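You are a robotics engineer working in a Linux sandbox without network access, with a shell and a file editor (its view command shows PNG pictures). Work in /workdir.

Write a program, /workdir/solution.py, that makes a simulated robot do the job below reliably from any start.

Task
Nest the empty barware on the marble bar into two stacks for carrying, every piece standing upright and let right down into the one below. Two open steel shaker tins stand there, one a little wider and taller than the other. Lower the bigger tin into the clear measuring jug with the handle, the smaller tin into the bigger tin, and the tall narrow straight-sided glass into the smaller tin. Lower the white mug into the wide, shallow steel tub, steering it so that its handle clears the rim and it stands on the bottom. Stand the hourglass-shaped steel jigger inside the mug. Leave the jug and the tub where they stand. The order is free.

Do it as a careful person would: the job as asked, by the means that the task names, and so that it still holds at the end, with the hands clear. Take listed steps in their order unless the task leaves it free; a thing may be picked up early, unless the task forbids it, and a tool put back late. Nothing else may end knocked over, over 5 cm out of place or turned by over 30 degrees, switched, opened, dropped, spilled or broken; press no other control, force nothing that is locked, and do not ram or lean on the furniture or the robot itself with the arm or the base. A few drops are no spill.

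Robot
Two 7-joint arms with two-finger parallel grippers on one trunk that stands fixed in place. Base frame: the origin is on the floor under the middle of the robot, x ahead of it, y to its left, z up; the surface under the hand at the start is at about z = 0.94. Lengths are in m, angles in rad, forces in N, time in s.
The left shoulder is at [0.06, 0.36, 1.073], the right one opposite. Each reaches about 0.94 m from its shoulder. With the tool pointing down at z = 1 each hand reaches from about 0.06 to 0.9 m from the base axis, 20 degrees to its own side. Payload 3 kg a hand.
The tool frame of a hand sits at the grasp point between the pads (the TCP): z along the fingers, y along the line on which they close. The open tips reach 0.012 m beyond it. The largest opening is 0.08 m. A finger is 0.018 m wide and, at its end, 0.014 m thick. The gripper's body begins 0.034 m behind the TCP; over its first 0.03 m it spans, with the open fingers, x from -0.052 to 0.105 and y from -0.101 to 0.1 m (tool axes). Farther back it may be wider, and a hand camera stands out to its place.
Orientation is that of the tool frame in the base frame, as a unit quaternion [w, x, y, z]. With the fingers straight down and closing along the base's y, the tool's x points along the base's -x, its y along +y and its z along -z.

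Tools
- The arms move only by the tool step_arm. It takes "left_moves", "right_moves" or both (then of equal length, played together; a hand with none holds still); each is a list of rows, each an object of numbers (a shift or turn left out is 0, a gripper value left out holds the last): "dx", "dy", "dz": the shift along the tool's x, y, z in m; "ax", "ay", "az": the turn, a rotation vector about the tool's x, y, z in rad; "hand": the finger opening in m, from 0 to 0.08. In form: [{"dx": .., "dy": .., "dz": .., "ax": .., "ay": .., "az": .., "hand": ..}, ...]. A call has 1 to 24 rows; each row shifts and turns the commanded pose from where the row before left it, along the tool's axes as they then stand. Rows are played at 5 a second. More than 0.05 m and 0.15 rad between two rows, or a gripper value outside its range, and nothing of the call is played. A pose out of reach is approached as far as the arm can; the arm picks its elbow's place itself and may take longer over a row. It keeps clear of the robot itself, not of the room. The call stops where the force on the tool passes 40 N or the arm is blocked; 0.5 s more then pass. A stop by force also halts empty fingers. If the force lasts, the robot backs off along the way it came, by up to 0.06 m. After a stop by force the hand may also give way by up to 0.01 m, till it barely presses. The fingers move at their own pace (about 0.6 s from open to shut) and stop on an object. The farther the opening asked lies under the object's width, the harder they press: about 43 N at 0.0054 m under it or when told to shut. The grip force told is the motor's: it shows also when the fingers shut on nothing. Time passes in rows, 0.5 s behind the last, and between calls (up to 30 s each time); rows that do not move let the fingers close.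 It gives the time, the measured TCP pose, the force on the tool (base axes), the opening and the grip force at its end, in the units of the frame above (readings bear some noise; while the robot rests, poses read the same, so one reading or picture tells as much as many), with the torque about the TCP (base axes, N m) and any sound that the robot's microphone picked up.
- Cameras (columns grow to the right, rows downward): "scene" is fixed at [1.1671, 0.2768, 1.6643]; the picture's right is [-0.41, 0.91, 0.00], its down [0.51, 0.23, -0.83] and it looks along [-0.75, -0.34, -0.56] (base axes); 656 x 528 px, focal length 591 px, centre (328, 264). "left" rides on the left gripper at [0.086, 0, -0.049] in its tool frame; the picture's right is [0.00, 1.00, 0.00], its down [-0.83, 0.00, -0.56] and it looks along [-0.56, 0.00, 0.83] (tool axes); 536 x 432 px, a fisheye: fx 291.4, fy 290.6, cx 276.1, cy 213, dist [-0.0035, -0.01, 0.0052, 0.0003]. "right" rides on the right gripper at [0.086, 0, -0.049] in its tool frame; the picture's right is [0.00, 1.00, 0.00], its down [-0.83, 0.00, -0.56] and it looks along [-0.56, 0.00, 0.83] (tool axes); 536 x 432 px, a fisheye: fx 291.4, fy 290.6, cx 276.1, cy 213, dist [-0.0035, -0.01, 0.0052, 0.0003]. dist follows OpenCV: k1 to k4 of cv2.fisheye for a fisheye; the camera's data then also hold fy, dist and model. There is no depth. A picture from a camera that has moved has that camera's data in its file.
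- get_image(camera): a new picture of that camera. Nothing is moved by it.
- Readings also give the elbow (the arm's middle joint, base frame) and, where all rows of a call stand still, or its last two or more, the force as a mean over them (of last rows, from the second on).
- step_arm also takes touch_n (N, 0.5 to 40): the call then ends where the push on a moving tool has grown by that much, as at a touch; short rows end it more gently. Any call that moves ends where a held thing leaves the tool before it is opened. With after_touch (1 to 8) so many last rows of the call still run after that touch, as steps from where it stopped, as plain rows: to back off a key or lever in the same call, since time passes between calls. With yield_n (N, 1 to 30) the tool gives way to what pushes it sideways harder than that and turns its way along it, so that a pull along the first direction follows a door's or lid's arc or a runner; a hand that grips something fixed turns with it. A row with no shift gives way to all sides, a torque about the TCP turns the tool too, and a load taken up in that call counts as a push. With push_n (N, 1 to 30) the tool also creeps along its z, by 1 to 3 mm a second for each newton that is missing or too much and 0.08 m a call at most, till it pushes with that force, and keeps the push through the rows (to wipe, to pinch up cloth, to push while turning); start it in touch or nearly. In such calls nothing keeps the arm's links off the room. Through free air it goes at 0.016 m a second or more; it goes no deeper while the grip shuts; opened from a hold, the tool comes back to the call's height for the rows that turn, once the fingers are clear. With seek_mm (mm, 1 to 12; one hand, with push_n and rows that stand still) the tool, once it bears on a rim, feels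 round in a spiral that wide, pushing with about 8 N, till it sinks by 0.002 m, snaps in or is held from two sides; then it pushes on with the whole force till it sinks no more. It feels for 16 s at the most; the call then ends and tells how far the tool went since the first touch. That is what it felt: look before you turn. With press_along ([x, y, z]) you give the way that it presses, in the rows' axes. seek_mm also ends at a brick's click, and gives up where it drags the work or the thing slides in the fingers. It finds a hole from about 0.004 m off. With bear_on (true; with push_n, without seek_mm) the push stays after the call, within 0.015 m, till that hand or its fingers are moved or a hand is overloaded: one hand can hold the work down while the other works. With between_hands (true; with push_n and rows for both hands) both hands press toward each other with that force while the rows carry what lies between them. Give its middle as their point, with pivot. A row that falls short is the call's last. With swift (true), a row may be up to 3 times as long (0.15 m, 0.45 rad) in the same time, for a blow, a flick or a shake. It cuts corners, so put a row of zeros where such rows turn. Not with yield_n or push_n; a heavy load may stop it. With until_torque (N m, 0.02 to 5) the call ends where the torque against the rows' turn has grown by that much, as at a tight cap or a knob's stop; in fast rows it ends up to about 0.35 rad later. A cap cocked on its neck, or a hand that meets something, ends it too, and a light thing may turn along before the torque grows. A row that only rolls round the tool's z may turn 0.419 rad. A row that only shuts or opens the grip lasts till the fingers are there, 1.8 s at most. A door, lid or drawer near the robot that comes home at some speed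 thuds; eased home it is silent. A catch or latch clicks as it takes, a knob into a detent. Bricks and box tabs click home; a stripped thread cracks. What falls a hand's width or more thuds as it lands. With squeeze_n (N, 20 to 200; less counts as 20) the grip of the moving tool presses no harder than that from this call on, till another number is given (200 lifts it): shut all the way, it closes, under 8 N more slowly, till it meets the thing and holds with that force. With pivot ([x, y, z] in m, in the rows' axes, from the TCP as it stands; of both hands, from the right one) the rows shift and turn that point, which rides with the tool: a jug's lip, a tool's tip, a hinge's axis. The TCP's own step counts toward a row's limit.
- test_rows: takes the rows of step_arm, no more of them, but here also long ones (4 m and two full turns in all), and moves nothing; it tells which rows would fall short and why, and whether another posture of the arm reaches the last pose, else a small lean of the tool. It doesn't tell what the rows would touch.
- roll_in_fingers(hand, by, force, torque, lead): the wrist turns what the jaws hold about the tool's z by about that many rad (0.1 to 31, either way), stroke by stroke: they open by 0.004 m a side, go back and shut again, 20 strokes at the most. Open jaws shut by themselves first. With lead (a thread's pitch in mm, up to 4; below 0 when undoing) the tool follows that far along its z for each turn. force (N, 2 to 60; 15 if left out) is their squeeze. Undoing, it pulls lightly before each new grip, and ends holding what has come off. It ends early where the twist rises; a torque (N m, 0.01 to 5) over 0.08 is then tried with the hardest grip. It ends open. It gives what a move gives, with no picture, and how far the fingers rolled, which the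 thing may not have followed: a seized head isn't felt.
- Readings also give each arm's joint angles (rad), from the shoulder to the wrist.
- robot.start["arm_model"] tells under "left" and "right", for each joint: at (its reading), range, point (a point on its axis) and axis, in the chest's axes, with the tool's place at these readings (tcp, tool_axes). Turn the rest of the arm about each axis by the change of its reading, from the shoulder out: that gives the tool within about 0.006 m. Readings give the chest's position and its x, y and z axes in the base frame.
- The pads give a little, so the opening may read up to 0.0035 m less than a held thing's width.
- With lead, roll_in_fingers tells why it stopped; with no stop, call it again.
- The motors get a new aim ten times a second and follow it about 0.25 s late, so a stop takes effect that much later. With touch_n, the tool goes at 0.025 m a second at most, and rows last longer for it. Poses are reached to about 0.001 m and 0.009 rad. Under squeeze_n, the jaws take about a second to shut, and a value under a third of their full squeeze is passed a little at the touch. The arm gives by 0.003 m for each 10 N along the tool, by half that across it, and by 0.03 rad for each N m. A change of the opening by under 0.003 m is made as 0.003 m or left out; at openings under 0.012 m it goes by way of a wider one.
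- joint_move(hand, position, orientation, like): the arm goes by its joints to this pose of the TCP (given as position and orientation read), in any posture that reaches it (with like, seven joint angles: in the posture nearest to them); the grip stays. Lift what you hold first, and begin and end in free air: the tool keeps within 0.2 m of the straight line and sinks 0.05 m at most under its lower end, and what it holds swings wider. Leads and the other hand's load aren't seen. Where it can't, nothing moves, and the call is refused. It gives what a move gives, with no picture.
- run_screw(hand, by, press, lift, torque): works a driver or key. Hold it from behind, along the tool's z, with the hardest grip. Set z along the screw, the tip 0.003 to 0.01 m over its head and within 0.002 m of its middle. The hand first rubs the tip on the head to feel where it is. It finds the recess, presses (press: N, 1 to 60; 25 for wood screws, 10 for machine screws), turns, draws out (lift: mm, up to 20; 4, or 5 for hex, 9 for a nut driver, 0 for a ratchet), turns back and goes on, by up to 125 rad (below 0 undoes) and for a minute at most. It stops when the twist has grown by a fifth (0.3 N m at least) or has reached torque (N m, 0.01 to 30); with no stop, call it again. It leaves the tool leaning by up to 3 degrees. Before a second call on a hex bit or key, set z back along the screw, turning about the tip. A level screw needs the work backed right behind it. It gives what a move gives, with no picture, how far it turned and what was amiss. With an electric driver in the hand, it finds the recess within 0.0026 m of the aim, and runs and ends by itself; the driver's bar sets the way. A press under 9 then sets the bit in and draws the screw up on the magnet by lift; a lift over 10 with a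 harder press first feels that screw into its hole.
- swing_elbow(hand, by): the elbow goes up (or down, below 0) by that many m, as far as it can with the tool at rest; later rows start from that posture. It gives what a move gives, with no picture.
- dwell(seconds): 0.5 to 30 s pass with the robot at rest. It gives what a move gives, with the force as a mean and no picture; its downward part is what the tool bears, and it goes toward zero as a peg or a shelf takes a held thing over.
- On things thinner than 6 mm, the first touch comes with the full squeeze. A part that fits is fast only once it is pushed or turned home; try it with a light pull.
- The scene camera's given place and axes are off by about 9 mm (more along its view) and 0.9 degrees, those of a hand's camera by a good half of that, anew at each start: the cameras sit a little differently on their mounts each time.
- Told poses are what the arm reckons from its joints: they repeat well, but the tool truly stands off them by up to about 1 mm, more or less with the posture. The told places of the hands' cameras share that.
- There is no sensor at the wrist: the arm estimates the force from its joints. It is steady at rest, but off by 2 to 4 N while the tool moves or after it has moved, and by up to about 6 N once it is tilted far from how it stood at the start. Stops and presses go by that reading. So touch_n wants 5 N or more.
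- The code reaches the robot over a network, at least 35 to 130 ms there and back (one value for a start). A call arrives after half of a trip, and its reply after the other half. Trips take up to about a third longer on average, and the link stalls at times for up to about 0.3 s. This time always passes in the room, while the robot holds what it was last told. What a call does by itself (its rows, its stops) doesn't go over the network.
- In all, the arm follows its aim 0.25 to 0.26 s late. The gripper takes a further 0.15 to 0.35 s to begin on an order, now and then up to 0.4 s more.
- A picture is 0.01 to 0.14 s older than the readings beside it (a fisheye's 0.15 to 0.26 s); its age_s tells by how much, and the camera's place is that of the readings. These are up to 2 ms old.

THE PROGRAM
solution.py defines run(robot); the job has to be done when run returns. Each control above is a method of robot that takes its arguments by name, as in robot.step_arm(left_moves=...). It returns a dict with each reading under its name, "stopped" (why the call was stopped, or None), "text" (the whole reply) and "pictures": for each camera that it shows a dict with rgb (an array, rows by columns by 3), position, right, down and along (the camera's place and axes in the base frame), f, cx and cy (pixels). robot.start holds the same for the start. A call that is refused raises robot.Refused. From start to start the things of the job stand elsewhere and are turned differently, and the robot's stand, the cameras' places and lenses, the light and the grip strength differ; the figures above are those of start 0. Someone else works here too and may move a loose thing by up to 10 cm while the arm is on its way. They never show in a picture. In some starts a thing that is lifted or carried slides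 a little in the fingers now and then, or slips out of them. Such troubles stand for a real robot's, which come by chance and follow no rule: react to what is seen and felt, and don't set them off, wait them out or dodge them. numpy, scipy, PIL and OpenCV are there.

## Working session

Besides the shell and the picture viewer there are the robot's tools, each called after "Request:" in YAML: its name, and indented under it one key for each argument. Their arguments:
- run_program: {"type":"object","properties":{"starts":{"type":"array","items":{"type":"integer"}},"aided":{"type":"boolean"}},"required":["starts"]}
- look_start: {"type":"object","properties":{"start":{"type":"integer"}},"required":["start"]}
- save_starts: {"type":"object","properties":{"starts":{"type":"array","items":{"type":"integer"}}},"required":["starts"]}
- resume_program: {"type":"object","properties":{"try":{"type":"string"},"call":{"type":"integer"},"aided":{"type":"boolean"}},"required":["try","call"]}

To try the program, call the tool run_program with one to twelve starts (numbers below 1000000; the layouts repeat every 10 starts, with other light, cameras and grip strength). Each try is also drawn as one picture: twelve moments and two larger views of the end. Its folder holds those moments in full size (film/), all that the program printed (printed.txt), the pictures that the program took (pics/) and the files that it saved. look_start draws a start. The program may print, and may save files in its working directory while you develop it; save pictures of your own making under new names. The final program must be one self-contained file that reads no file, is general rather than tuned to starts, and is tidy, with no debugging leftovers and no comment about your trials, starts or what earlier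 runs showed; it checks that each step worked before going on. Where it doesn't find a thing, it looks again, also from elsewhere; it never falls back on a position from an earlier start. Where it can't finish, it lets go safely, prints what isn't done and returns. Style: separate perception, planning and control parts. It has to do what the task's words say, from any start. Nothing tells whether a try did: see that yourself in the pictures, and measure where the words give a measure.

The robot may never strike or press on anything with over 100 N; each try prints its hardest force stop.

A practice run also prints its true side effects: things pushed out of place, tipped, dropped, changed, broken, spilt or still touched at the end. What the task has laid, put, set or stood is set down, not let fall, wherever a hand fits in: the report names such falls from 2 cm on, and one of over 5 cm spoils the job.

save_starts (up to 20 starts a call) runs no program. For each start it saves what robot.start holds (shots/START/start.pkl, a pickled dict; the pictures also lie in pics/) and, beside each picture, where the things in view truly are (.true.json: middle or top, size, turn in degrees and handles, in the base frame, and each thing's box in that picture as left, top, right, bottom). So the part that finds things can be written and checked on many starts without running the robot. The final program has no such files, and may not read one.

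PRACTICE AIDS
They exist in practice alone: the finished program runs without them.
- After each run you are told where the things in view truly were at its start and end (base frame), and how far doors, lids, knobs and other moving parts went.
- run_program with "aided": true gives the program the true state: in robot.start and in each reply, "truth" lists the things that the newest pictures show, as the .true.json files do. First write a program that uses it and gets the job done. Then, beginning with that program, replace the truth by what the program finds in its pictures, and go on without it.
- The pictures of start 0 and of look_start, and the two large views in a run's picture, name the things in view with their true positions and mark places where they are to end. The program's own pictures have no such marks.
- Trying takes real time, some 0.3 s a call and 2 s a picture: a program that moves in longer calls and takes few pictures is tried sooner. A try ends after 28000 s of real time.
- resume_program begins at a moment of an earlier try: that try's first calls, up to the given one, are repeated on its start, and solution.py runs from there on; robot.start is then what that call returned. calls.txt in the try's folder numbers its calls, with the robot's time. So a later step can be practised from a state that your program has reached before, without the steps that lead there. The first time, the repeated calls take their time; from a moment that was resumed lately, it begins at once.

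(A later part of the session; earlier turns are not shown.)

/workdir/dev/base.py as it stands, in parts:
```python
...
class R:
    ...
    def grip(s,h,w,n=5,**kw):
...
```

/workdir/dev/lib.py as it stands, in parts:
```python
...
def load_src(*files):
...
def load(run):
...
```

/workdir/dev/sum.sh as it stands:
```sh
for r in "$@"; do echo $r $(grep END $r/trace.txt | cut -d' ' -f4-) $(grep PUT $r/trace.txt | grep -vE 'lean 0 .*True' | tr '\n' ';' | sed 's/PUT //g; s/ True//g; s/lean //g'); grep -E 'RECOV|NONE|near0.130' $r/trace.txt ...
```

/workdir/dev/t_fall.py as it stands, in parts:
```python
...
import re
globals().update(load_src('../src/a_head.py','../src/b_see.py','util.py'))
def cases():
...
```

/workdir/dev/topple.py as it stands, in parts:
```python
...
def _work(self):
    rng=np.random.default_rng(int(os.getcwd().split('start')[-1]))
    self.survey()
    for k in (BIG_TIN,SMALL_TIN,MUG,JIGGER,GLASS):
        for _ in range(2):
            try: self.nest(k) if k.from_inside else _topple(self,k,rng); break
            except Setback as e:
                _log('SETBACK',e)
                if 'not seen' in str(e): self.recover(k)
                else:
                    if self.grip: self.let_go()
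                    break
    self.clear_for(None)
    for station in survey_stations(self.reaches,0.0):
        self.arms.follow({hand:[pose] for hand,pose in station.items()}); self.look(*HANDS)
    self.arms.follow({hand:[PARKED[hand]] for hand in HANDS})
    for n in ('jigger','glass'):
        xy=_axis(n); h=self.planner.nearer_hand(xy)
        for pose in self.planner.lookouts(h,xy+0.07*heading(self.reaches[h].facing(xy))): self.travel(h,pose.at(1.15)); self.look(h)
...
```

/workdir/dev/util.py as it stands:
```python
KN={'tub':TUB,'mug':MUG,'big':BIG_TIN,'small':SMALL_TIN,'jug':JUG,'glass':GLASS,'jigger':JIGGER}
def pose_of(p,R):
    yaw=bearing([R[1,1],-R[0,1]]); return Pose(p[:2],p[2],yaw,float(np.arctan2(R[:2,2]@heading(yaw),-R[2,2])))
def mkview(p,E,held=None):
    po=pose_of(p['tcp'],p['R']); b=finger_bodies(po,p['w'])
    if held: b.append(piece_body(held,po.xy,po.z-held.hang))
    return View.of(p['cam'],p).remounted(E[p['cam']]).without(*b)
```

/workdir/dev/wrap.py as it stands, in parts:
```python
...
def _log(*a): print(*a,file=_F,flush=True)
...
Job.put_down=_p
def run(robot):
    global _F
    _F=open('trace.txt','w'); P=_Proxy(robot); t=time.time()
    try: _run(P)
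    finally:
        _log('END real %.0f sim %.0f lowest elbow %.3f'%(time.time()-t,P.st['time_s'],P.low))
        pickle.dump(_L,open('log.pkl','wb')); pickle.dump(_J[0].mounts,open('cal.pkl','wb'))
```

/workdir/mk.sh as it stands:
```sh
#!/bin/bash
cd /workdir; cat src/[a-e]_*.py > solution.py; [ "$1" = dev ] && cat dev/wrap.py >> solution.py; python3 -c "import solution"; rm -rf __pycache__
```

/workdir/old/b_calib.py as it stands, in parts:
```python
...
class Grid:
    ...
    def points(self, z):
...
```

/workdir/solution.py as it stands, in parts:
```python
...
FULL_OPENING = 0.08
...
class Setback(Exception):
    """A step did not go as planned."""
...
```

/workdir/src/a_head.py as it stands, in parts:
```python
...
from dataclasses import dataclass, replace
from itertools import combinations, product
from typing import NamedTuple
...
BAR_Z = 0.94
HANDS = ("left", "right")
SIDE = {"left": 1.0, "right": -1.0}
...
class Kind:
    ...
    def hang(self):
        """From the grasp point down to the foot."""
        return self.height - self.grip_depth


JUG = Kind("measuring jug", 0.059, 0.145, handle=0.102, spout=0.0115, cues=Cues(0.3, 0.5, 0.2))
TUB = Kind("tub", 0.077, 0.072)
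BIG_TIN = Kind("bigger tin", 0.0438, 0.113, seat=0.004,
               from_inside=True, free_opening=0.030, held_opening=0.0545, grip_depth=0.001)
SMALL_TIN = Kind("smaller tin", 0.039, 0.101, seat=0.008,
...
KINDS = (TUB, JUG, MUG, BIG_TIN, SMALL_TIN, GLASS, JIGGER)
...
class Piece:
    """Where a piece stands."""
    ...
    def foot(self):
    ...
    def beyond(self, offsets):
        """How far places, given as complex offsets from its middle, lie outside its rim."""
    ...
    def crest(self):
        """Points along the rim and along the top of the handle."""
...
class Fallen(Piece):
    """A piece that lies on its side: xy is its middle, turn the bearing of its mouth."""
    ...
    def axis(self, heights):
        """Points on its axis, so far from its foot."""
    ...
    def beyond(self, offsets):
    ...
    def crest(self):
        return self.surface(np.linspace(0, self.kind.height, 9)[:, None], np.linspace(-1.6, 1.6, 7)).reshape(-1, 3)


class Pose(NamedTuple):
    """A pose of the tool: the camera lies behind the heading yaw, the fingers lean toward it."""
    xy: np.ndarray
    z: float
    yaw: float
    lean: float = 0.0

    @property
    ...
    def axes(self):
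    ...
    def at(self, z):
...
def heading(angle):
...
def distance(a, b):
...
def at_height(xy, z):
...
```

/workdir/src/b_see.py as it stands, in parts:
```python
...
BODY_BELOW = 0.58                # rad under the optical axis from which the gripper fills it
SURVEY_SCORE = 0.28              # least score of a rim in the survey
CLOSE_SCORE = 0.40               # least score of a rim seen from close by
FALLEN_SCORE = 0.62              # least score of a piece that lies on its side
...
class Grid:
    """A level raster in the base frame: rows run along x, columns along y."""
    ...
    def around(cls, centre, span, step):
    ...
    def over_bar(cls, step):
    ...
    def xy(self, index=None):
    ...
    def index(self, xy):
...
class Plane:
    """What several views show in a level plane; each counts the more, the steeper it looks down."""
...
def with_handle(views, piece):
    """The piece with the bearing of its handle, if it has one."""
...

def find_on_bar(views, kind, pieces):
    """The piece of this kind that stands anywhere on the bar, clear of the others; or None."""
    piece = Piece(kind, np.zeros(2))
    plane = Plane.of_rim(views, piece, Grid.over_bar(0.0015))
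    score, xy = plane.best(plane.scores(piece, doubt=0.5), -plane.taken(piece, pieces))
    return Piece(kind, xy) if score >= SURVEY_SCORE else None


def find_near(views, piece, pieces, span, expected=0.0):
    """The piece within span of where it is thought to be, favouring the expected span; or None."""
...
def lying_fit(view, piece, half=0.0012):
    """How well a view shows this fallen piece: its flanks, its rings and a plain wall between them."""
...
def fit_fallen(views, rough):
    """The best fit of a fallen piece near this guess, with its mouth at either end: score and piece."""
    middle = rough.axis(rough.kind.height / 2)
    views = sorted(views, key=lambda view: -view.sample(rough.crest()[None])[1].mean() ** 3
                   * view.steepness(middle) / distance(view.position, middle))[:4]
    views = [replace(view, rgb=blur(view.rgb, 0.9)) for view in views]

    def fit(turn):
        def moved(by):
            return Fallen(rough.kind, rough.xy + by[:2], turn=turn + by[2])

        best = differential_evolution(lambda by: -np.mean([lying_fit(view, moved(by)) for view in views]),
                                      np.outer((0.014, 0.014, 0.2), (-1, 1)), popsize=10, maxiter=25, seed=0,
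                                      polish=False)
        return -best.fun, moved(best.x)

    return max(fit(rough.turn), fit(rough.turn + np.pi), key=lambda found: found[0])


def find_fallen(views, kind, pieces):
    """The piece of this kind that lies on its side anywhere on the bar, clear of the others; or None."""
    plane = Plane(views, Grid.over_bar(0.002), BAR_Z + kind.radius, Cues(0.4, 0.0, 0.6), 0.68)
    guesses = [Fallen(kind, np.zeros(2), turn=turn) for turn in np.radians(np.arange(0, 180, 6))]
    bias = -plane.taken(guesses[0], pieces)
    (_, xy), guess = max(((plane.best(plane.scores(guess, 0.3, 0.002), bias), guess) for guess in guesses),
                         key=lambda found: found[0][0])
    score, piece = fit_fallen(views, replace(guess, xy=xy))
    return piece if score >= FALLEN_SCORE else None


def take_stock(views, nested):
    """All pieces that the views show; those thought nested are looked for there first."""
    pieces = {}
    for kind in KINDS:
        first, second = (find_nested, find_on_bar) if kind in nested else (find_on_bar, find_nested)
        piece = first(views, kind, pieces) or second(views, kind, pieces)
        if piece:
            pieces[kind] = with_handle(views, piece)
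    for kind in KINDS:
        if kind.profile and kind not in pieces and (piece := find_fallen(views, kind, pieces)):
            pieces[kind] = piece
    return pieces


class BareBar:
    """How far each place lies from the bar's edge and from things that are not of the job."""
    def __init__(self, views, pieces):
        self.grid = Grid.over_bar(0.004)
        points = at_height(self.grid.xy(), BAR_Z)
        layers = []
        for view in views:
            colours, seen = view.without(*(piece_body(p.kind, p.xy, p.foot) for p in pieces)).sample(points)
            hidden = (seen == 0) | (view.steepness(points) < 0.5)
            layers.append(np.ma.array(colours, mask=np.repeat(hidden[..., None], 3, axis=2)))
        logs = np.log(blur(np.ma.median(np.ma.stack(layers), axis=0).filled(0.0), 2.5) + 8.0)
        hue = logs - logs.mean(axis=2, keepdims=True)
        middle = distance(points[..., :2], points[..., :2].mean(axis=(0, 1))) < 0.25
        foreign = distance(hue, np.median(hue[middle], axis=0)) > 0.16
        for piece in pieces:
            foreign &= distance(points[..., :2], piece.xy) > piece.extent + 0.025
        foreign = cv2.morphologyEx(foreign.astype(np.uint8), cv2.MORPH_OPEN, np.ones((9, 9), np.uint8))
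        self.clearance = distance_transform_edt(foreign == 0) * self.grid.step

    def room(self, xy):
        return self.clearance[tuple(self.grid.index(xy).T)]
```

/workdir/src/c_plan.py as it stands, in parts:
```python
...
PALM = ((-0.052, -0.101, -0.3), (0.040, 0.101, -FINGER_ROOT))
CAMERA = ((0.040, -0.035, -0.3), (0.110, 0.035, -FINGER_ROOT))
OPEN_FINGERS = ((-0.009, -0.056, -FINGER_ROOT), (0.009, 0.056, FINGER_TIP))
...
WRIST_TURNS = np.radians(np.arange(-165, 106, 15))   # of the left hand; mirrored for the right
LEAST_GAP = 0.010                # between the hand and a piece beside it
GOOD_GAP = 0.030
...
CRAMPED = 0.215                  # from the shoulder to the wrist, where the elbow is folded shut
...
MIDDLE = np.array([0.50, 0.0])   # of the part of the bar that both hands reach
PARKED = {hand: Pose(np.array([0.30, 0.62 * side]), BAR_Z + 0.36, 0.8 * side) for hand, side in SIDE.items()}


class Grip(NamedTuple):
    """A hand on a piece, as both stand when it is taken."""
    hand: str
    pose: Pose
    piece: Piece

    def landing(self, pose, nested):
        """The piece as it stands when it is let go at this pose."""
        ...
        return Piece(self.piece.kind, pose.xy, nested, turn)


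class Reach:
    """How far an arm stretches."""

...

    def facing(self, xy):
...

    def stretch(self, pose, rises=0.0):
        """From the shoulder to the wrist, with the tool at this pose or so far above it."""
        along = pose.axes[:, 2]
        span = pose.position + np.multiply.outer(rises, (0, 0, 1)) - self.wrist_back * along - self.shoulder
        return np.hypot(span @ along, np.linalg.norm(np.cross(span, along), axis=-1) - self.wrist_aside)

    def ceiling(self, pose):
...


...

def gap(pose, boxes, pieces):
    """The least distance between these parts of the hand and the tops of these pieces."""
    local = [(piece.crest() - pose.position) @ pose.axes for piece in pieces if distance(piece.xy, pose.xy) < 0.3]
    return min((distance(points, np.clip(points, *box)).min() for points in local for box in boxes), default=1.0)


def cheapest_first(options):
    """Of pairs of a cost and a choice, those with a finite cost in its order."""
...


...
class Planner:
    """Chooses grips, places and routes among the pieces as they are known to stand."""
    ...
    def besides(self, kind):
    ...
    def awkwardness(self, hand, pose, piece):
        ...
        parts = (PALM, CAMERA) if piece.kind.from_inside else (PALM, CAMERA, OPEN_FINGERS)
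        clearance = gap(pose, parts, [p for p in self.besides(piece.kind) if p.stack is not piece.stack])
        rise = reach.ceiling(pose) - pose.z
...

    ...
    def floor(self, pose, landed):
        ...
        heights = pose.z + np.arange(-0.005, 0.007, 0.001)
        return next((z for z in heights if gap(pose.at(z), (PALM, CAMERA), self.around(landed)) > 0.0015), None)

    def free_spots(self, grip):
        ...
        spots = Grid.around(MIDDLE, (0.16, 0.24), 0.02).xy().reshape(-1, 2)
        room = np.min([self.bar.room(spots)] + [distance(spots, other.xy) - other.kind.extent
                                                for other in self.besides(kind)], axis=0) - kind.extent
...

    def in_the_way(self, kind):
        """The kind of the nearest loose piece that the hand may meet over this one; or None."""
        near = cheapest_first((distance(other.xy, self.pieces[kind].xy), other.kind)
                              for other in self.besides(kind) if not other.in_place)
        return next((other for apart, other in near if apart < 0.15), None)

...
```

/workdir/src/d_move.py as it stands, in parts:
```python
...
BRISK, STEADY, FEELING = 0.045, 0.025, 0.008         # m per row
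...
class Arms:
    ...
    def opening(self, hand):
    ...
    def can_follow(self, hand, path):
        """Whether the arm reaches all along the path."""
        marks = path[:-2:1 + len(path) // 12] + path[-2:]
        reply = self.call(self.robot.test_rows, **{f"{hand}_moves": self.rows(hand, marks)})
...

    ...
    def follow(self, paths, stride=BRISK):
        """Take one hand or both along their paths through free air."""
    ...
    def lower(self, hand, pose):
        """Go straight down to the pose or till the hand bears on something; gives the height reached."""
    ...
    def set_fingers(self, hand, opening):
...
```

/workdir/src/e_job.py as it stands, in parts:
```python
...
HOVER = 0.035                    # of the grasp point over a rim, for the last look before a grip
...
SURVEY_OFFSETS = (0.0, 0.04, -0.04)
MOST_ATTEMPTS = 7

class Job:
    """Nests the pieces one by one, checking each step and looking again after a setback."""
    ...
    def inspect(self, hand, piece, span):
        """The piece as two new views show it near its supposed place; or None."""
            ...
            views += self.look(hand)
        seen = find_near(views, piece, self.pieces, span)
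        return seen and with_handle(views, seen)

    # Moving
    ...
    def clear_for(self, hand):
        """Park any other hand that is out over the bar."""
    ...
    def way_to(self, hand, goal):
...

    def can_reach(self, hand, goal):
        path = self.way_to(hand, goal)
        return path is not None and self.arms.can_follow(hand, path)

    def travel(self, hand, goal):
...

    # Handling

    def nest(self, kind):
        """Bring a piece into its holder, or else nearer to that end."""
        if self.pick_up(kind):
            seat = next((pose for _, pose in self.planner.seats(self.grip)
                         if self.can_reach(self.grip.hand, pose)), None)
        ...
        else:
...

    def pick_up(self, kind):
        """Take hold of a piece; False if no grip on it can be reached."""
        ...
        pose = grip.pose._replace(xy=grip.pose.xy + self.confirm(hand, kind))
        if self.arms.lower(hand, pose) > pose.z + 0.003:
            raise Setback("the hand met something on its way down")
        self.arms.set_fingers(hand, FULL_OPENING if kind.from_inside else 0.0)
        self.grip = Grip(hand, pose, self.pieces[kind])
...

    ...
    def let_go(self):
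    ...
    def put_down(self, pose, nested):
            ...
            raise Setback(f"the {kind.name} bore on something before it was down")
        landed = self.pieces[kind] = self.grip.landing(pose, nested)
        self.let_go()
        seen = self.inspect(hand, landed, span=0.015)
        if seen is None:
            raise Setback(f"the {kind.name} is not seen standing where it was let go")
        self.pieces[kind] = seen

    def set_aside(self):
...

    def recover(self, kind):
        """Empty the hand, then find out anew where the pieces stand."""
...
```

```bash
cd /workdir && python3 - <<'E'
def sub(p,*pairs):
    s=open(p).read()
    for a,b in pairs:
        assert s.count(a)==1,(p,a,s.count(a)); s=s.replace(a,b)
    open(p,'w').write(s)
open('dev/ed.py','w').write('''def sub(p,*pairs):
    p='/workdir/'+p; s=open(p).read()
    for a,b in pairs:
        assert s.count(a)==1,(p,a,s.count(a)); s=s.replace(a,b)
    open(p,'w').write(s)
''')
sub('src/a_head.py',
("from itertools import combinations, product","from itertools import combinations, islice, product"),
('''np.linspace(-1.6, 1.6, 7)).reshape(-1, 3)
''','''np.linspace(-1.6, 1.6, 7)).reshape(-1, 3)

    def moved(self, by):
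        """The piece shifted in x and y and turned by these three amounts."""
        return replace(self, xy=self.xy + by[:2], turn=self.turn + by[2])

    def upright(self):
        """The piece once it is tipped up over the edge of its foot."""
        return Piece(self.kind, self.axis(-self.kind.radius)[:2])
'''))
sub('src/b_see.py',
('''    def fit(turn):
        def moved(by):
            return Fallen(rough.kind, rough.xy + by[:2], turn=turn + by[2])

        best = differential_evolution(lambda by: -np.mean([lying_fit(view, moved(by)) for view in views]),
                                      np.outer((0.014, 0.014, 0.2), (-1, 1)), popsize=10, maxiter=25, seed=0,
                                      polish=False)
        return -best.fun, moved(best.x)

    return max(fit(rough.turn), fit(rough.turn + np.pi), key=lambda found: found[0])
''','''    def fit(guess):
        best = differential_evolution(lambda by: -np.mean([lying_fit(view, guess.moved(by)) for view in views]),
                                      np.outer((0.014, 0.014, 0.2), (-1, 1)), popsize=10, maxiter=25, seed=0,
                                      polish=False)
        return -best.fun, guess.moved(best.x)

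    return max(fit(rough), fit(rough.moved((0.0, 0.0, np.pi))), key=lambda found: found[0])
'''),
("SURVEY_SCORE = 0.28              # least score of a rim in the survey\n",
 "SURVEY_SCORE = 0.36              # least score of a rim in the survey\nFAINT_SCORE = 0.28               # the same, for a piece that is found in no other way\n"),
("def find_on_bar(views, kind, pieces):","def find_on_bar(views, kind, pieces, least=SURVEY_SCORE):"),
("if score >= SURVEY_SCORE else","if score >= least else"),
('''clear of the others; or None."""
    plane = Plane(views, Grid.over_bar(0.002)''','''clear of the others; or None."""
    if not kind.profile:
        return None
    plane = Plane(views, Grid.over_bar(0.002)'''),
('''        piece = first(views, kind, pieces) or second(views, kind, pieces)
''','''        piece = (first(views, kind, pieces) or second(views, kind, pieces)
                 or find_fallen(views, kind, pieces) or find_on_bar(views, kind, pieces, FAINT_SCORE))
'''),
('''    for kind in KINDS:
        if kind.profile and kind not in pieces and (piece := find_fallen(views, kind, pieces)):
            pieces[kind] = piece
''',''),
('''        self.clearance = distance_transform_edt(foreign == 0) * self.grid.step
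''','''        self.clearance = distance_transform_edt(foreign == 0) * self.grid.step
        self.far_edge = points[foreign.mean(axis=1) < 0.7, 0, 0].max(initial=0.0)
'''))
sub('src/c_plan.py',
('''PARKED = {''','''BACK_ROW = 0.09                  # depth of the strip along the bar's far edge where the bottles stand
WRIST_RADIUS = 0.07
PARKED = {'''),
('''

class Grip(NamedTuple):''','''
# For a fallen piece: the hand's yaw from the bearing of its mouth, and the hand's lean.
SLANTS = np.radians([(0, -42), (0, -30), (180, 20)])
SWINGS = np.radians(np.arange(-150, 151, 30))
DRAG_TILT = 0.15


class Grip(NamedTuple):'''),
('''class Reach:
''','''class Righting(NamedTuple):
    """A hand's path from its grip on a fallen piece to where that stands upright."""
    hand: str
    path: list
    piece: Piece


class Reach:
'''),
('''    def stretch(self, pose, rises=0.0):
        """From the shoulder to the wrist, with the tool at this pose or so far above it."""
        along = pose.axes[:, 2]
        span = pose.position + np.multiply.outer(rises, (0, 0, 1)) - self.wrist_back * along - self.shoulder
        return np.hypot(span @ along, np.linalg.norm(np.cross(span, along), axis=-1) - self.wrist_aside)
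''','''    def wrist(self, pose, rises=0.0):
        """Where the wrist is with the tool at this pose or so far above it."""
        along = pose.axes[:, 2]
        behind = pose.position + np.multiply.outer(rises, (0, 0, 1)) - self.wrist_back * along
        inward = np.cross(along, np.cross(self.shoulder - behind, along))
        return behind + self.wrist_aside * inward / np.linalg.norm(inward, axis=-1, keepdims=True)

    def stretch(self, pose, rises=0.0):
        return distance(self.wrist(pose, rises), self.shoulder)
'''),
('''def gap(pose, boxes, pieces):
    """The least distance between these parts of the hand and the tops of these pieces."""
    local = [(piece.crest() - pose.position) @ pose.axes for piece in pieces if distance(piece.xy, pose.xy) < 0.3]
    return min((distance(points, np.clip(points, *box)).min() for points in local for box in boxes), default=1.0)
''','''def crests(pieces):
    return np.vstack([np.empty((0, 3)), *(piece.crest() for piece in pieces)])


def gap(pose, boxes, points):
    """The least distance between these parts of the hand and these points."""
    local = (points - pose.position) @ pose.axes
    return min(distance(local, np.clip(local, *box)).min(initial=1.0) for box in boxes)


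def corners(pose, boxes):
    return pose.position + np.array([corner for box in boxes for corner in product(*zip(*box))]) @ pose.axes.T


def mouth_grip(piece, yaw, lean, tilt):
    """The hand across the mouth end of a fallen piece, with both tipped up over the edge of its foot."""
    pose = Pose(piece.xy, BAR_Z, piece.turn + yaw, lean)
    grasp = piece.axis(piece.kind.height - np.clip(piece.kind.grip_depth, 0.005, 0.012)) - 0.005 * pose.axes[:, 2]
    edge = at_height(piece.axis(0.0)[:2], BAR_Z)
    grasp = edge + Rotation.from_rotvec(tilt * at_height(heading(piece.turn - np.pi / 2), 0.0)).apply(grasp - edge)
    return Pose(grasp[:2], grasp[2] + 0.003 * np.sin(tilt), pose.yaw, lean + tilt * np.cos(yaw))
'''),
("gap(pose, parts, [p for p in self.besides(piece.kind) if p.stack is not piece.stack])","gap(pose, parts, crests(p for p in self.besides(piece.kind) if p.stack is not piece.stack))"),
('''        return next((z for z in heights if gap(pose.at(z), (PALM, CAMERA), self.around(landed)) > 0.0015), None)
''','''        rims = crests(self.around(landed))
        return next((z for z in heights if gap(pose.at(z), (PALM, CAMERA), rims) > 0.0015), None)
'''),
("distance(spots, other.xy) - other.kind.extent","distance(spots, other.xy) - other.extent"),
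('''    def in_the_way(self, kind):''','''    def fits(self, hand, pose, walls):
        """Whether the hand can lean low over the bar thus, clear of these walls and of the bottles."""
        reach = self.reaches[hand]
        wrist, body = reach.wrist(pose), corners(pose, (PALM, CAMERA))
        return (WRIST_TURNS[0] - 0.6 < SIDE[hand] * (pose.yaw - reach.facing(pose.xy)) < WRIST_TURNS[-1] + 0.2
                and CRAMPED < distance(wrist, reach.shoulder) < reach.length
                and min(wrist[2] - WRIST_RADIUS, *body[:, 2]) > BAR_Z + LEAST_GAP
                and body[:, 0].max() < self.bar.far_edge - BACK_ROW
                and distance(walls, wrist).min(initial=1.0) > WRIST_RADIUS + GOOD_GAP
                and gap(pose, (PALM, CAMERA, OPEN_FINGERS), walls) > LEAST_GAP)

    def rightings(self, piece):
        """Ways to take a fallen piece by its mouth end, drag it clear and tip it up; short drags first."""
        tops = crests(self.besides(piece.kind))
        walls = np.vstack([tops - (0.0, 0.0, drop) for drop in (0.0, 0.03, 0.06, 0.09)])
        shifts = Grid.around((0, 0), 0.15, 0.05).xy().reshape(-1, 2)
        drags = cheapest_first((np.hypot(*shift) + 0.08 * abs(swing) + 0.5 * distance(piece.xy + shift, MIDDLE),
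                                np.append(shift, swing)) for shift, swing in product(shifts, SWINGS))
        grips = [(hand, yaw + lap, lean) for (yaw, lean), hand, lap in product(SLANTS, HANDS, 2 * np.pi * np.arange(-2, 2))
                 if self.fits(hand, mouth_grip(piece, yaw + lap, lean, 0.0), walls)]
        for _, drag in drags:
            steps = int(np.ceil((np.hypot(*drag[:2]) + piece.extent * abs(drag[2])) / 0.03))
            track = [piece.moved(share * drag) for share in np.linspace(0, 1, steps + 1)]
            stages = [(piece, 0.0), *product(track, [DRAG_TILT]), *product(track[-1:], np.linspace(0.3, np.pi / 2, 11))]
            if self.bar.room(track[-1].upright().xy) > 2 * piece.kind.radius and all(
                    lying.beyond((tops[:, :2] - lying.xy) @ [1, 1j]).min(initial=1.0) > LEAST_GAP for lying in track[1:]):
                for hand, yaw, lean in grips:
                    if all(self.fits(hand, mouth_grip(lying, yaw, lean, tilt), walls) for lying, tilt in stages[::-1]):
                        yield Righting(hand, [mouth_grip(lying, yaw, lean, tilt) for lying, tilt in stages], track[-1].upright())

    def in_the_way(self, kind):'''))
E
cat > dev/t_right.py <<'E'
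from lib import *
globals().update(load_src('../src/a_head.py','../src/b_see.py','../src/c_plan.py','util.py'))
S=pickle.load(open('stock.pkl','rb')); st=pickle.load(open('../shots/0/start.pkl','rb'))
R={h:Reach(st['arm_model'][h],st['chest position']) for h in HANDS}
rng=np.random.default_rng(0); C=Counter(); TT=[]
for name,(P,cl) in S.items():
    B=BareBar.__new__(BareBar); B.grid=Grid.over_bar(0.004); B.clearance=cl; B.far_edge=B.grid.xy()[(cl==0).mean(1)<0.7,0,0].max()
    run=glob.glob('/workdir/runs/0*_start%s/trace.txt'%name)[-1]; tr=open(run).read(); import re
    for n,hold in (('jigger','mug'),('glass','jug')):
        a=np.array(re.search(r'SEE bar %s .*?\[(.*?)\]'%n,tr).group(1).split(),float); b=P[hold][1]; k=KN[n]
        for it in range(int(sys.argv[1])):
            pcs={KN[m]:Piece(KN[m],*v[1:]) for m,v in P.items() if m not in('jigger','glass')}
            while 1:
                f=Fallen(k,a+(b-a)*rng.uniform(0,0.6)+rng.normal(0,0.07,2),turn=rng.uniform(0,6.28))
                if f.beyond((crests(pcs.values())[:,:2]-f.xy)@[1,1j]).min()>0 and min(distance(f.xy,p.xy) for p in pcs.values())>0.08 and B.room(f.xy)>0.03 and f.xy[0]<B.far_edge-0.12: break
            pcs[k]=f; t=time.time(); r=next(Planner(R,pcs,B).rightings(f),None); TT.append(time.time()-t)
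            key='none' if r is None else 'dragonly' if isinstance(r.piece,Fallen) else 'inplace' if distance(r.piece.xy,f.upright().xy)<1e-6 else 'drag'
            C[n,key]+=1
            if r is None and len(sys.argv)>2: print(name,n,f.xy,round(np.degrees(f.turn)),'edge %.2f'%B.far_edge,'mouth gap %.3f'%distance(crests(list(pcs.values())[:-1])[:,:2],f.axis(k.height)[:2]).min())
print(sorted(C.items()),'time mean %.1f max %.1f'%(np.mean(TT),max(TT)))
E
cd dev && timeout 560 python3 t_right.py 8 v
```

```text
39 jigger [ 0.8045 -0.0986] 6 edge 1.05 mouth gap 0.248
39 jigger [ 0.7214 -0.163 ] 1 edge 1.05 mouth gap 0.186
39 jigger [ 0.8074 -0.2873] 63 edge 1.05 mouth gap 0.100
39 jigger [ 0.8847 -0.0334] 233 edge 1.05 mouth gap 0.266
39 jigger [ 0.8195 -0.1899] 353 edge 1.05 mouth gap 0.147
42 jigger [ 0.4924 -0.1081] 334 edge 1.01 mouth gap 0.042
42 jigger [ 0.7494 -0.1839] 311 edge 1.01 mouth gap 0.084
42 jigger [ 0.65   -0.0995] 24 edge 1.01 mouth gap 0.079
42 jigger [ 0.6843 -0.0968] 155 edge 1.01 mouth gap 0.065
42 jigger [ 0.7379 -0.1171] 345 edge 1.01 mouth gap 0.109
42 jigger [ 0.6824 -0.0654] 15 edge 1.01 mouth gap 0.121
42 glass [0.3845 0.1814] 311 edge 1.01 mouth gap 0.050
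42 glass [0.4592 0.1847] 176 edge 1.01 mouth gap 0.073
60 jigger [ 0.6167 -0.1617] 353 edge 0.98 mouth gap 0.041
60 jigger [ 0.6455 -0.0562] 352 edge 0.98 mouth gap 0.149
60 jigger [ 0.6076 -0.0739] 242 edge 0.98 mouth gap 0.094
60 jigger [ 0.7425 -0.0638] 314 edge 0.98 mouth gap 0.151
60 jigger [ 0.6915 -0.0265] 329 edge 0.98 mouth gap 0.171
60 glass [0.2931 0.1091] 316 edge 0.98 mouth gap 0.128
61 jigger [0.5467 0.0182] 130 edge 0.97 mouth gap 0.072
61 jigger [0.528  0.0442] 171 edge 0.97 mouth gap 0.046
61 jigger [ 0.574  -0.0608] 205 edge 0.97 mouth gap 0.033
61 jigger [0.6139 0.0211] 359 edge 0.97 mouth gap 0.102
61 jigger [0.569  0.0893] 271 edge 0.97 mouth gap 0.102
62 jigger [ 0.6361 -0.0234] 324 edge 1.02 mouth gap 0.094
62 jigger [ 0.7896 -0.1367] 210 edge 1.02 mouth gap 0.055
62 jigger [0.661  0.0253] 356 edge 1.02 mouth gap 0.177
62 jigger [ 0.7783 -0.2599] 207 edge 1.02 mouth gap 0.051
62 jigger [ 0.7425 -0.0399] 211 edge 1.02 mouth gap 0.089
62 jigger [ 0.7386 -0.1269] 56 edge 1.02 mouth gap 0.118
62 glass [0.4503 0.2251] 218 edge 1.02 mouth gap 0.064
62 glass [0.5399 0.2171] 243 edge 1.02 mouth gap 0.122
63 jigger [ 0.6844 -0.0724] 303 edge 1.02 mouth gap 0.078
63 jigger [0.7328 0.1844] 350 edge 1.02 mouth gap 0.335
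63 jigger [0.7907 0.0057] 66 edge 1.02 mouth gap 0.260
63 jigger [0.7237 0.019 ] 5 edge 1.02 mouth gap 0.223
63 jigger [ 0.8947 -0.1771] 93 edge 1.02 mouth gap 0.151
63 jigger [0.7235 0.0204] 184 edge 1.02 mouth gap 0.150
63 glass [0.3459 0.2375] 114 edge 1.02 mouth gap 0.377
63 glass [0.3322 0.0425] 322 edge 1.02 mouth gap 0.070
63 glass [0.5018 0.0718] 238 edge 1.02 mouth gap 0.046
64 jigger [ 0.6142 -0.0707] 286 edge 0.96 mouth gap 0.084
64 jigger [ 0.5275 -0.108 ] 114 edge 0.96 mouth gap 0.093
64 jigger [ 0.6852 -0.0552] 272 edge 0.96 mouth gap 0.118
64 jigger [ 0.5788 -0.0779] 170 edge 0.96 mouth gap 0.102
64 jigger [ 0.6392 -0.0855] 320 edge 0.96 mouth gap 0.103
64 glass [0.3649 0.0144] 286 edge 0.96 mouth gap 0.055
65 jigger [ 0.6931 -0.1789] 143 edge 0.97 mouth gap 0.102
65 jigger [ 0.5502 -0.279 ] 168 edge 0.97 mouth gap 0.093
65 jigger [ 0.6891 -0.1995] 48 edge 0.97 mouth gap 0.095
65 jigger [ 0.6618 -0.2242] 167 edge 0.97 mouth gap 0.052
65 jigger [ 0.7218 -0.193 ] 281 edge 0.97 mouth gap 0.023
65 jigger [ 0.7122 -0.186 ] 72 edge 0.97 mouth gap 0.119
65 glass [0.3808 0.0371] 278 edge 0.97 mouth gap 0.031
65 glass [0.301  0.0891] 269 edge 0.97 mouth gap 0.107
65 glass [0.305  0.1088] 304 edge 0.97 mouth gap 0.119
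66 jigger [ 0.5029 -0.1326] 248 edge 0.97 mouth gap 0.084
66 jigger [0.5711 0.0271] 169 edge 0.97 mouth gap 0.149
66 jigger [ 0.6603 -0.0251] 296 edge 0.97 mouth gap 0.016
66 glass [0.3851 0.2266] 322 edge 0.97 mouth gap 0.099
66 glass [0.346 0.288] 278 edge 0.97 mouth gap 0.072
66 glass [0.3429 0.3535] 276 edge 0.97 mouth gap 0.134
66 glass [0.351  0.2636] 271 edge 0.97 mouth gap 0.047
66 glass [0.4378 0.2182] 240 edge 0.97 mouth gap 0.047
68 jigger [ 0.7578 -0.0481] 136 edge 1.02 mouth gap 0.073
68 jigger [ 0.8495 -0.0593] 303 edge 1.02 mouth gap 0.174
68 jigger [0.7451 0.0317] 320 edge 1.02 mouth gap 0.125
68 jigger [0.8251 0.0468] 31 edge 1.02 mouth gap 0.239
68 jigger [0.7248 0.0224] 307 edge 1.02 mouth gap 0.092
68 jigger [0.743  0.0644] 277 edge 1.02 mouth gap 0.110
68 glass [0.3804 0.1098] 225 edge 1.02 mouth gap 0.082
68 glass [0.3265 0.0233] 236 edge 1.02 mouth gap 0.055
69 jigger [ 0.8795 -0.2845] 328 edge 1.05 mouth gap 0.060
69 jigger [ 0.7951 -0.2898] 246 edge 1.05 mouth gap 0.024
69 jigger [ 0.8019 -0.2665] 201 edge 1.05 mouth gap 0.078
69 jigger [ 0.7273 -0.1199] 28 edge 1.05 mouth gap 0.251
69 jigger [ 0.7681 -0.0837] 5 edge 1.05 mouth gap 0.261
69 jigger [ 0.8163 -0.1933] 18 edge 1.05 mouth gap 0.165
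[(('glass', 'drag'), 37), (('glass', 'inplace'), 32), (('glass', 'none'), 19), (('jigger', 'drag'), 26), (('jigger', 'inplace'), 3), (('jigger', 'none'), 59)] time mean 0.1 max 0.4
```

```bash
cd /workdir && python3 - <<'E'
import sys,re; sys.path.insert(0,'dev')
from ed import sub
s=open('src/c_plan.py').read()
a=s.index('def mouth_grip'); b=s.index('def cheapest_first')
s=s[:a]+s[b:]
a=s.index('    def rightings'); b=s.index('    def in_the_way')
s=s[:a]+'''    def clasps(self, piece, places):
        """The clasps on a fallen piece at these places for which the hand has room."""
        walls, clasps = self.walls(piece.kind), []
        for (height, slant), hand, half_turns in product(places, HANDS, range(-3, 3)):
            clasp = Clasp(hand, height, np.pi * half_turns, slant)
            if self.fits(hand, clasp.pose(piece), walls):
                clasps.append(clasp)
        return clasps

    def tip_ups(self, piece):
        """Ways to take a fallen piece by its mouth end and tip it onto its foot where it lies."""
        walls = self.walls(piece.kind)
        for clasp in self.clasps(piece, product([piece.kind.height - piece.kind.end_grip], SLANTS)):
            path = [clasp.pose(piece, tilt) for tilt in np.linspace(0, np.pi / 2, 13)]
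            if (all(self.fits(clasp.hand, pose, walls) for pose in path[::-2])
                    and self.bar.room(piece.upright().xy) > 2 * piece.kind.radius):
                yield Handling(clasp.hand, path, piece.upright())

    def rightings(self, piece):
        """Lists of handlings that stand a fallen piece up: in place, or after a slide to where there is room."""
        yield from ([tip_up] for tip_up in self.tip_ups(piece))
        kind, walls = piece.kind, self.walls(piece.kind)
        clasps = self.clasps(piece, [(0.44 * kind.height, 0.0), *product([kind.end_grip], -SLANTS[::-1]),
                                     *product([kind.height - kind.end_grip], SLANTS[::-1])])
        shifts = Grid.around((0, 0), 0.25, 0.05).xy().reshape(-1, 2)
        slides = cheapest_first((0.5 * np.hypot(*shift) + 0.05 * abs(swing) + distance(piece.xy + shift, MIDDLE),
                                 np.append(shift, swing)) for shift, swing in product(shifts, SWINGS))
        for _, slide in slides if clasps else ():
            track = [piece.moved(share * slide) for share in np.linspace(0, 1, 10)]
            if all(lying.beyond((walls[:, :2] - lying.xy) @ [1, 1j]).min() > LEAST_GAP for lying in track[:0:-1]):
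                tip_up = next(self.tip_ups(track[-1]), None)
                for clasp in clasps if tip_up else ():
                    if all(self.fits(clasp.hand, clasp.pose(lying), walls) for lying in track):
                        yield [Handling(clasp.hand, [clasp.pose(lying) for lying in track], track[-1]), tip_up]

'''+s[b:]
open('src/c_plan.py','w').write(s)
sub('src/c_plan.py',
('''# For a fallen piece: the hand's yaw from the bearing of its mouth, and the hand's lean.
SLANTS = np.radians([(0, -42), (0, -30), (180, 20)])
''','''SLANTS = np.radians([42, 30, 20, 0])
'''),
("DRAG_TILT = 0.15\n",""),
('''class Righting(NamedTuple):
    """A hand's path from its grip on a fallen piece to where that stands upright."""
''','''class Clasp(NamedTuple):
    """A hand across a fallen piece."""
    hand: str
    height: float                # from the foot of the piece
    yaw: float                   # from the bearing of its mouth, in whole half turns
    slant: float                 # of the hand's body toward the mouth

    def pose(self, piece, tilt=0.0):
        """The hand on this piece, with both tipped up so far over the edge of its foot."""
        pose = Pose(piece.xy, BAR_Z, piece.turn + self.yaw, (tilt - self.slant) * np.cos(self.yaw))
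        arm = complex(self.height, piece.kind.radius) * np.exp(1j * tilt)
        grasp = at_height(piece.axis(arm.real)[:2], BAR_Z + arm.imag + 0.003 * np.sin(tilt)) - 0.005 * pose.axes[:, 2]
        return pose._replace(xy=grasp[:2], z=grasp[2])


class Handling(NamedTuple):
    """A hand's path while it clasps a fallen piece, and the piece as that leaves it."""
'''),
('''    def fits(self, hand, pose, walls):''','''    def walls(self, kind):
        """Points on the walls of all other pieces."""
        return np.vstack(crests(self.besides(kind)) - np.outer((0.0, 0.03, 0.06, 0.09), (0, 0, 1))[:, None])

    def fits(self, hand, pose, walls):'''))
sub('src/a_head.py',
('''        return self.height - self.grip_depth
''','''        return self.height - self.grip_depth

    @property
    def end_grip(self):
        """How far from an end it is taken when it lies."""
        return np.clip(self.grip_depth, 0.005, 0.012)
'''))
sub('dev/t_right.py',("'dragonly' if isinstance(r.piece,Fallen) else 'inplace' if distance(r.piece.xy,f.upright().xy)<1e-6 else 'drag'","str(len(r))"),("'edge %.2f'%B.far_edge,","'edge %.2f t %.1f'%(B.far_edge,TT[-1]),'mid gap %.3f'%distance(crests(list(pcs.values())[:-1])[:,:2],f.xy).min(),"))
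E
cd dev && timeout 560 python3 t_right.py 8 v
```

```text
39 jigger [ 0.8074 -0.2873] 63 edge 1.05 t 0.0 mid gap 0.056 mouth gap 0.100
42 jigger [ 0.7494 -0.1839] 311 edge 1.01 t 0.0 mid gap 0.054 mouth gap 0.084
42 jigger [ 0.6843 -0.0968] 155 edge 1.01 t 0.0 mid gap 0.057 mouth gap 0.065
60 jigger [ 0.6167 -0.1617] 353 edge 0.98 t 0.0 mid gap 0.045 mouth gap 0.041
61 jigger [0.5467 0.0182] 130 edge 0.97 t 0.1 mid gap 0.072 mouth gap 0.072
61 jigger [ 0.574  -0.0608] 205 edge 0.97 t 0.0 mid gap 0.036 mouth gap 0.033
61 jigger [0.6139 0.0211] 359 edge 0.97 t 0.0 mid gap 0.101 mouth gap 0.102
62 jigger [ 0.7386 -0.1269] 56 edge 1.02 t 0.0 mid gap 0.068 mouth gap 0.118
63 jigger [ 0.6844 -0.0724] 303 edge 1.02 t 0.0 mid gap 0.102 mouth gap 0.078
63 jigger [ 0.8947 -0.1771] 93 edge 1.02 t 0.0 mid gap 0.125 mouth gap 0.151
64 jigger [ 0.5275 -0.108 ] 114 edge 0.96 t 0.0 mid gap 0.079 mouth gap 0.093
65 jigger [ 0.5502 -0.279 ] 168 edge 0.97 t 0.0 mid gap 0.055 mouth gap 0.093
65 jigger [ 0.6891 -0.1995] 48 edge 0.97 t 0.0 mid gap 0.050 mouth gap 0.095
65 jigger [ 0.6618 -0.2242] 167 edge 0.97 t 0.0 mid gap 0.025 mouth gap 0.052
66 jigger [ 0.5029 -0.1326] 248 edge 0.97 t 0.0 mid gap 0.064 mouth gap 0.084
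68 jigger [ 0.7578 -0.0481] 136 edge 1.02 t 0.0 mid gap 0.076 mouth gap 0.073
68 jigger [ 0.8495 -0.0593] 303 edge 1.02 t 0.0 mid gap 0.155 mouth gap 0.174
69 jigger [ 0.7951 -0.2898] 246 edge 1.05 t 0.0 mid gap 0.057 mouth gap 0.024
69 jigger [ 0.8019 -0.2665] 201 edge 1.05 t 0.0 mid gap 0.078 mouth gap 0.078
[(('glass', '1'), 36), (('glass', '2'), 52), (('jigger', '1'), 4), (('jigger', '2'), 65), (('jigger', 'none'), 19)] time mean 0.2 max 3.1
```

```bash
cd /workdir && python3 - <<'E'
import sys,re; sys.path.insert(0,'dev')
from ed import sub
sub('src/e_job.py',
("MOST_ATTEMPTS = 7","MOST_ATTEMPTS = 10\nMOST_PLANS = 60"),
('''        seen = find_near(views, piece, self.pieces, span)
        return seen and with_handle(views, seen)
''','''        seen = fit_fallen(views, piece) if isinstance(piece, Fallen) else find_near(views, piece, self.pieces, span)
        return seen and with_handle(views, seen)

    def check_left(self, hand, piece, span):
        """See that a piece is as the hand was to leave it."""
        self.pieces[piece.kind] = piece
        seen = self.inspect(hand, piece, span)
        if seen is None:
            raise Setback(f"the {piece.kind.name} is not seen as it was let go")
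        self.pieces[piece.kind] = seen
'''),
('''    def can_reach(self, hand, goal):
        path = self.way_to(hand, goal)
        return path is not None and self.arms.can_follow(hand, path)
''','''    def can_reach(self, hand, goal, *onward):
        path = self.way_to(hand, goal)
        return path is not None and self.arms.can_follow(hand, [*path, *onward])
'''),
('''    # Handling
''','''    def descend(self, hand, pose):
        if self.arms.lower(hand, pose) > pose.z + 0.003:
            raise Setback("the hand met something on its way down")

    # Handling
'''),
('''        if self.pick_up(kind):
            seat''','''        if isinstance(self.pieces[kind], Fallen):
            return self.stand_up(self.pieces[kind])
        if self.pick_up(kind):
            seat'''),
('''        if self.arms.lower(hand, pose) > pose.z + 0.003:
            raise Setback("the hand met something on its way down")
        self.arms.set_fingers(hand, FULL''','''        self.descend(hand, pose)
        self.arms.set_fingers(hand, FULL'''),
('''        landed = self.pieces[kind] = self.grip.landing(pose, nested)
        self.let_go()
        seen = self.inspect(hand, landed, span=0.015)
        if seen is None:
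            raise Setback(f"the {kind.name} is not seen standing where it was let go")
        self.pieces[kind] = seen
''','''        self.let_go()
        self.check_left(hand, replace(landed, xy=pose.xy), span=0.015)
'''),
('''    def recover(self, kind):''','''    def stand_up(self, piece):
        """Tip a fallen piece onto its foot, or else slide it to where there is room for that."""
        plan = next((plan for plan in islice(self.planner.rightings(piece), MOST_PLANS)
                     if all(self.can_reach(step.hand, *step.path) for step in plan)), None)
        if plan is None:
            raise Setback("neither hand can get at it as it lies")
        hand, path, outcome = plan[0]
        self.arms.set_fingers(hand, FULL_OPENING)
        self.travel(hand, path[0].at(piece.top + HOVER))
        self.descend(hand, path[0])
        self.arms.set_fingers(hand, 0.0)
        try:
            if self.arms.opening(hand) < piece.kind.radius / 2:
                raise Setback(f"the {piece.kind.name} is not in the fingers")
            self.arms.follow({hand: path}, STEADY)
            self.arms.lower(hand, path[-1].at(path[-1].z - 0.004))
        finally:
            self.arms.set_fingers(hand, FULL_OPENING)
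        self.check_left(hand, outcome, span=0.03)

    def recover(self, kind):'''))
sub('src/b_see.py',
('''with its mouth at either end: score and piece."""''','''with its mouth at either end; or None."""'''),
('''    return max(fit(rough), fit(rough.moved((0.0, 0.0, np.pi))), key=lambda found: found[0])
''','''    score, piece = max(fit(rough), fit(rough.moved((0.0, 0.0, np.pi))), key=lambda found: found[0])
    return piece if score >= FALLEN_SCORE else None
'''),
('''    score, piece = fit_fallen(views, replace(guess, xy=xy))
    return piece if score >= FALLEN_SCORE else None
''','''    return fit_fallen(views, replace(guess, xy=xy))
'''))
sub('src/d_move.py',("len(path) // 12","len(path) // 20"))
sub('src/c_plan.py',("for other in self.besides(kind) if not other.in_place)","for other in self.besides(kind) if not (other.in_place or isinstance(other, Fallen)))"))
sub('dev/wrap.py',("def run(robot):\n","""_de=differential_evolution; _ff=fit_fallen; _DE=[]
def differential_evolution(*a,**k):
    r=_de(*a,**k); _DE.append(-r.fun); return r
def fit_fallen(views,rough):
    r=_ff(views,rough); n=_NK[rough.kind]
    _log('   FALLEN',n,'views',len(views),'pic',len(_L)-1,np.round(_DE[-2:],2),(np.round(r.xy,3),round(np.degrees(r.turn)%360)) if r else 'NONE',(_T[n]['centre'],_T[n]['tilt']) if n in _T else ''); return r
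_cl=Job.check_left
def _c(self,hand,piece,span):
    n=_NK[piece.kind]; po=self.arms.pose(hand)
    try: return _cl(self,hand,piece,span)
    finally:
        if span>0.02: _log('LEFT',n,hand,type(piece).__name__,np.round(piece.xy,3),'yaw %.0f lean %.0f'%(np.degrees(po.yaw),np.degrees(po.lean)),(_T[n]['centre'],_T[n]['tilt']) if n in _T else '')
Job.check_left=_c
def run(robot):
"""))
s=open('dev/topple.py').read()
a=s.index("    self.clear_for(None)\n")
s=s[:a]+"    _w(self)\nimport os\n_w=Job.work\nJob.work=_work\n"
open('dev/topple.py','w').write(s)
sub('dev/sum.sh',("RECOV|NONE|near0.130","RECOV|NONE|near0.130|FALLEN|LEFT|SETBACK"))
E
sed -i "s/;  grep -E 'held.*done$/; done/" dev/sum.sh; cat dev/sum.sh; ./mk.sh dev; cat dev/topple.py >> solution.py
```

```text
for r in "$@"; do echo $r $(grep END $r/trace.txt | cut -d' ' -f4-) $(grep PUT $r/trace.txt | grep -vE 'lean 0 .*True' | tr '\n' ';' | sed 's/PUT //g; s/ True//g; s/lean //g'); grep -E 'RECOV|NONE|near0.130|FALLEN|LEFT|SETBACK' $r/trace.txt | cut -c1-160; done
```

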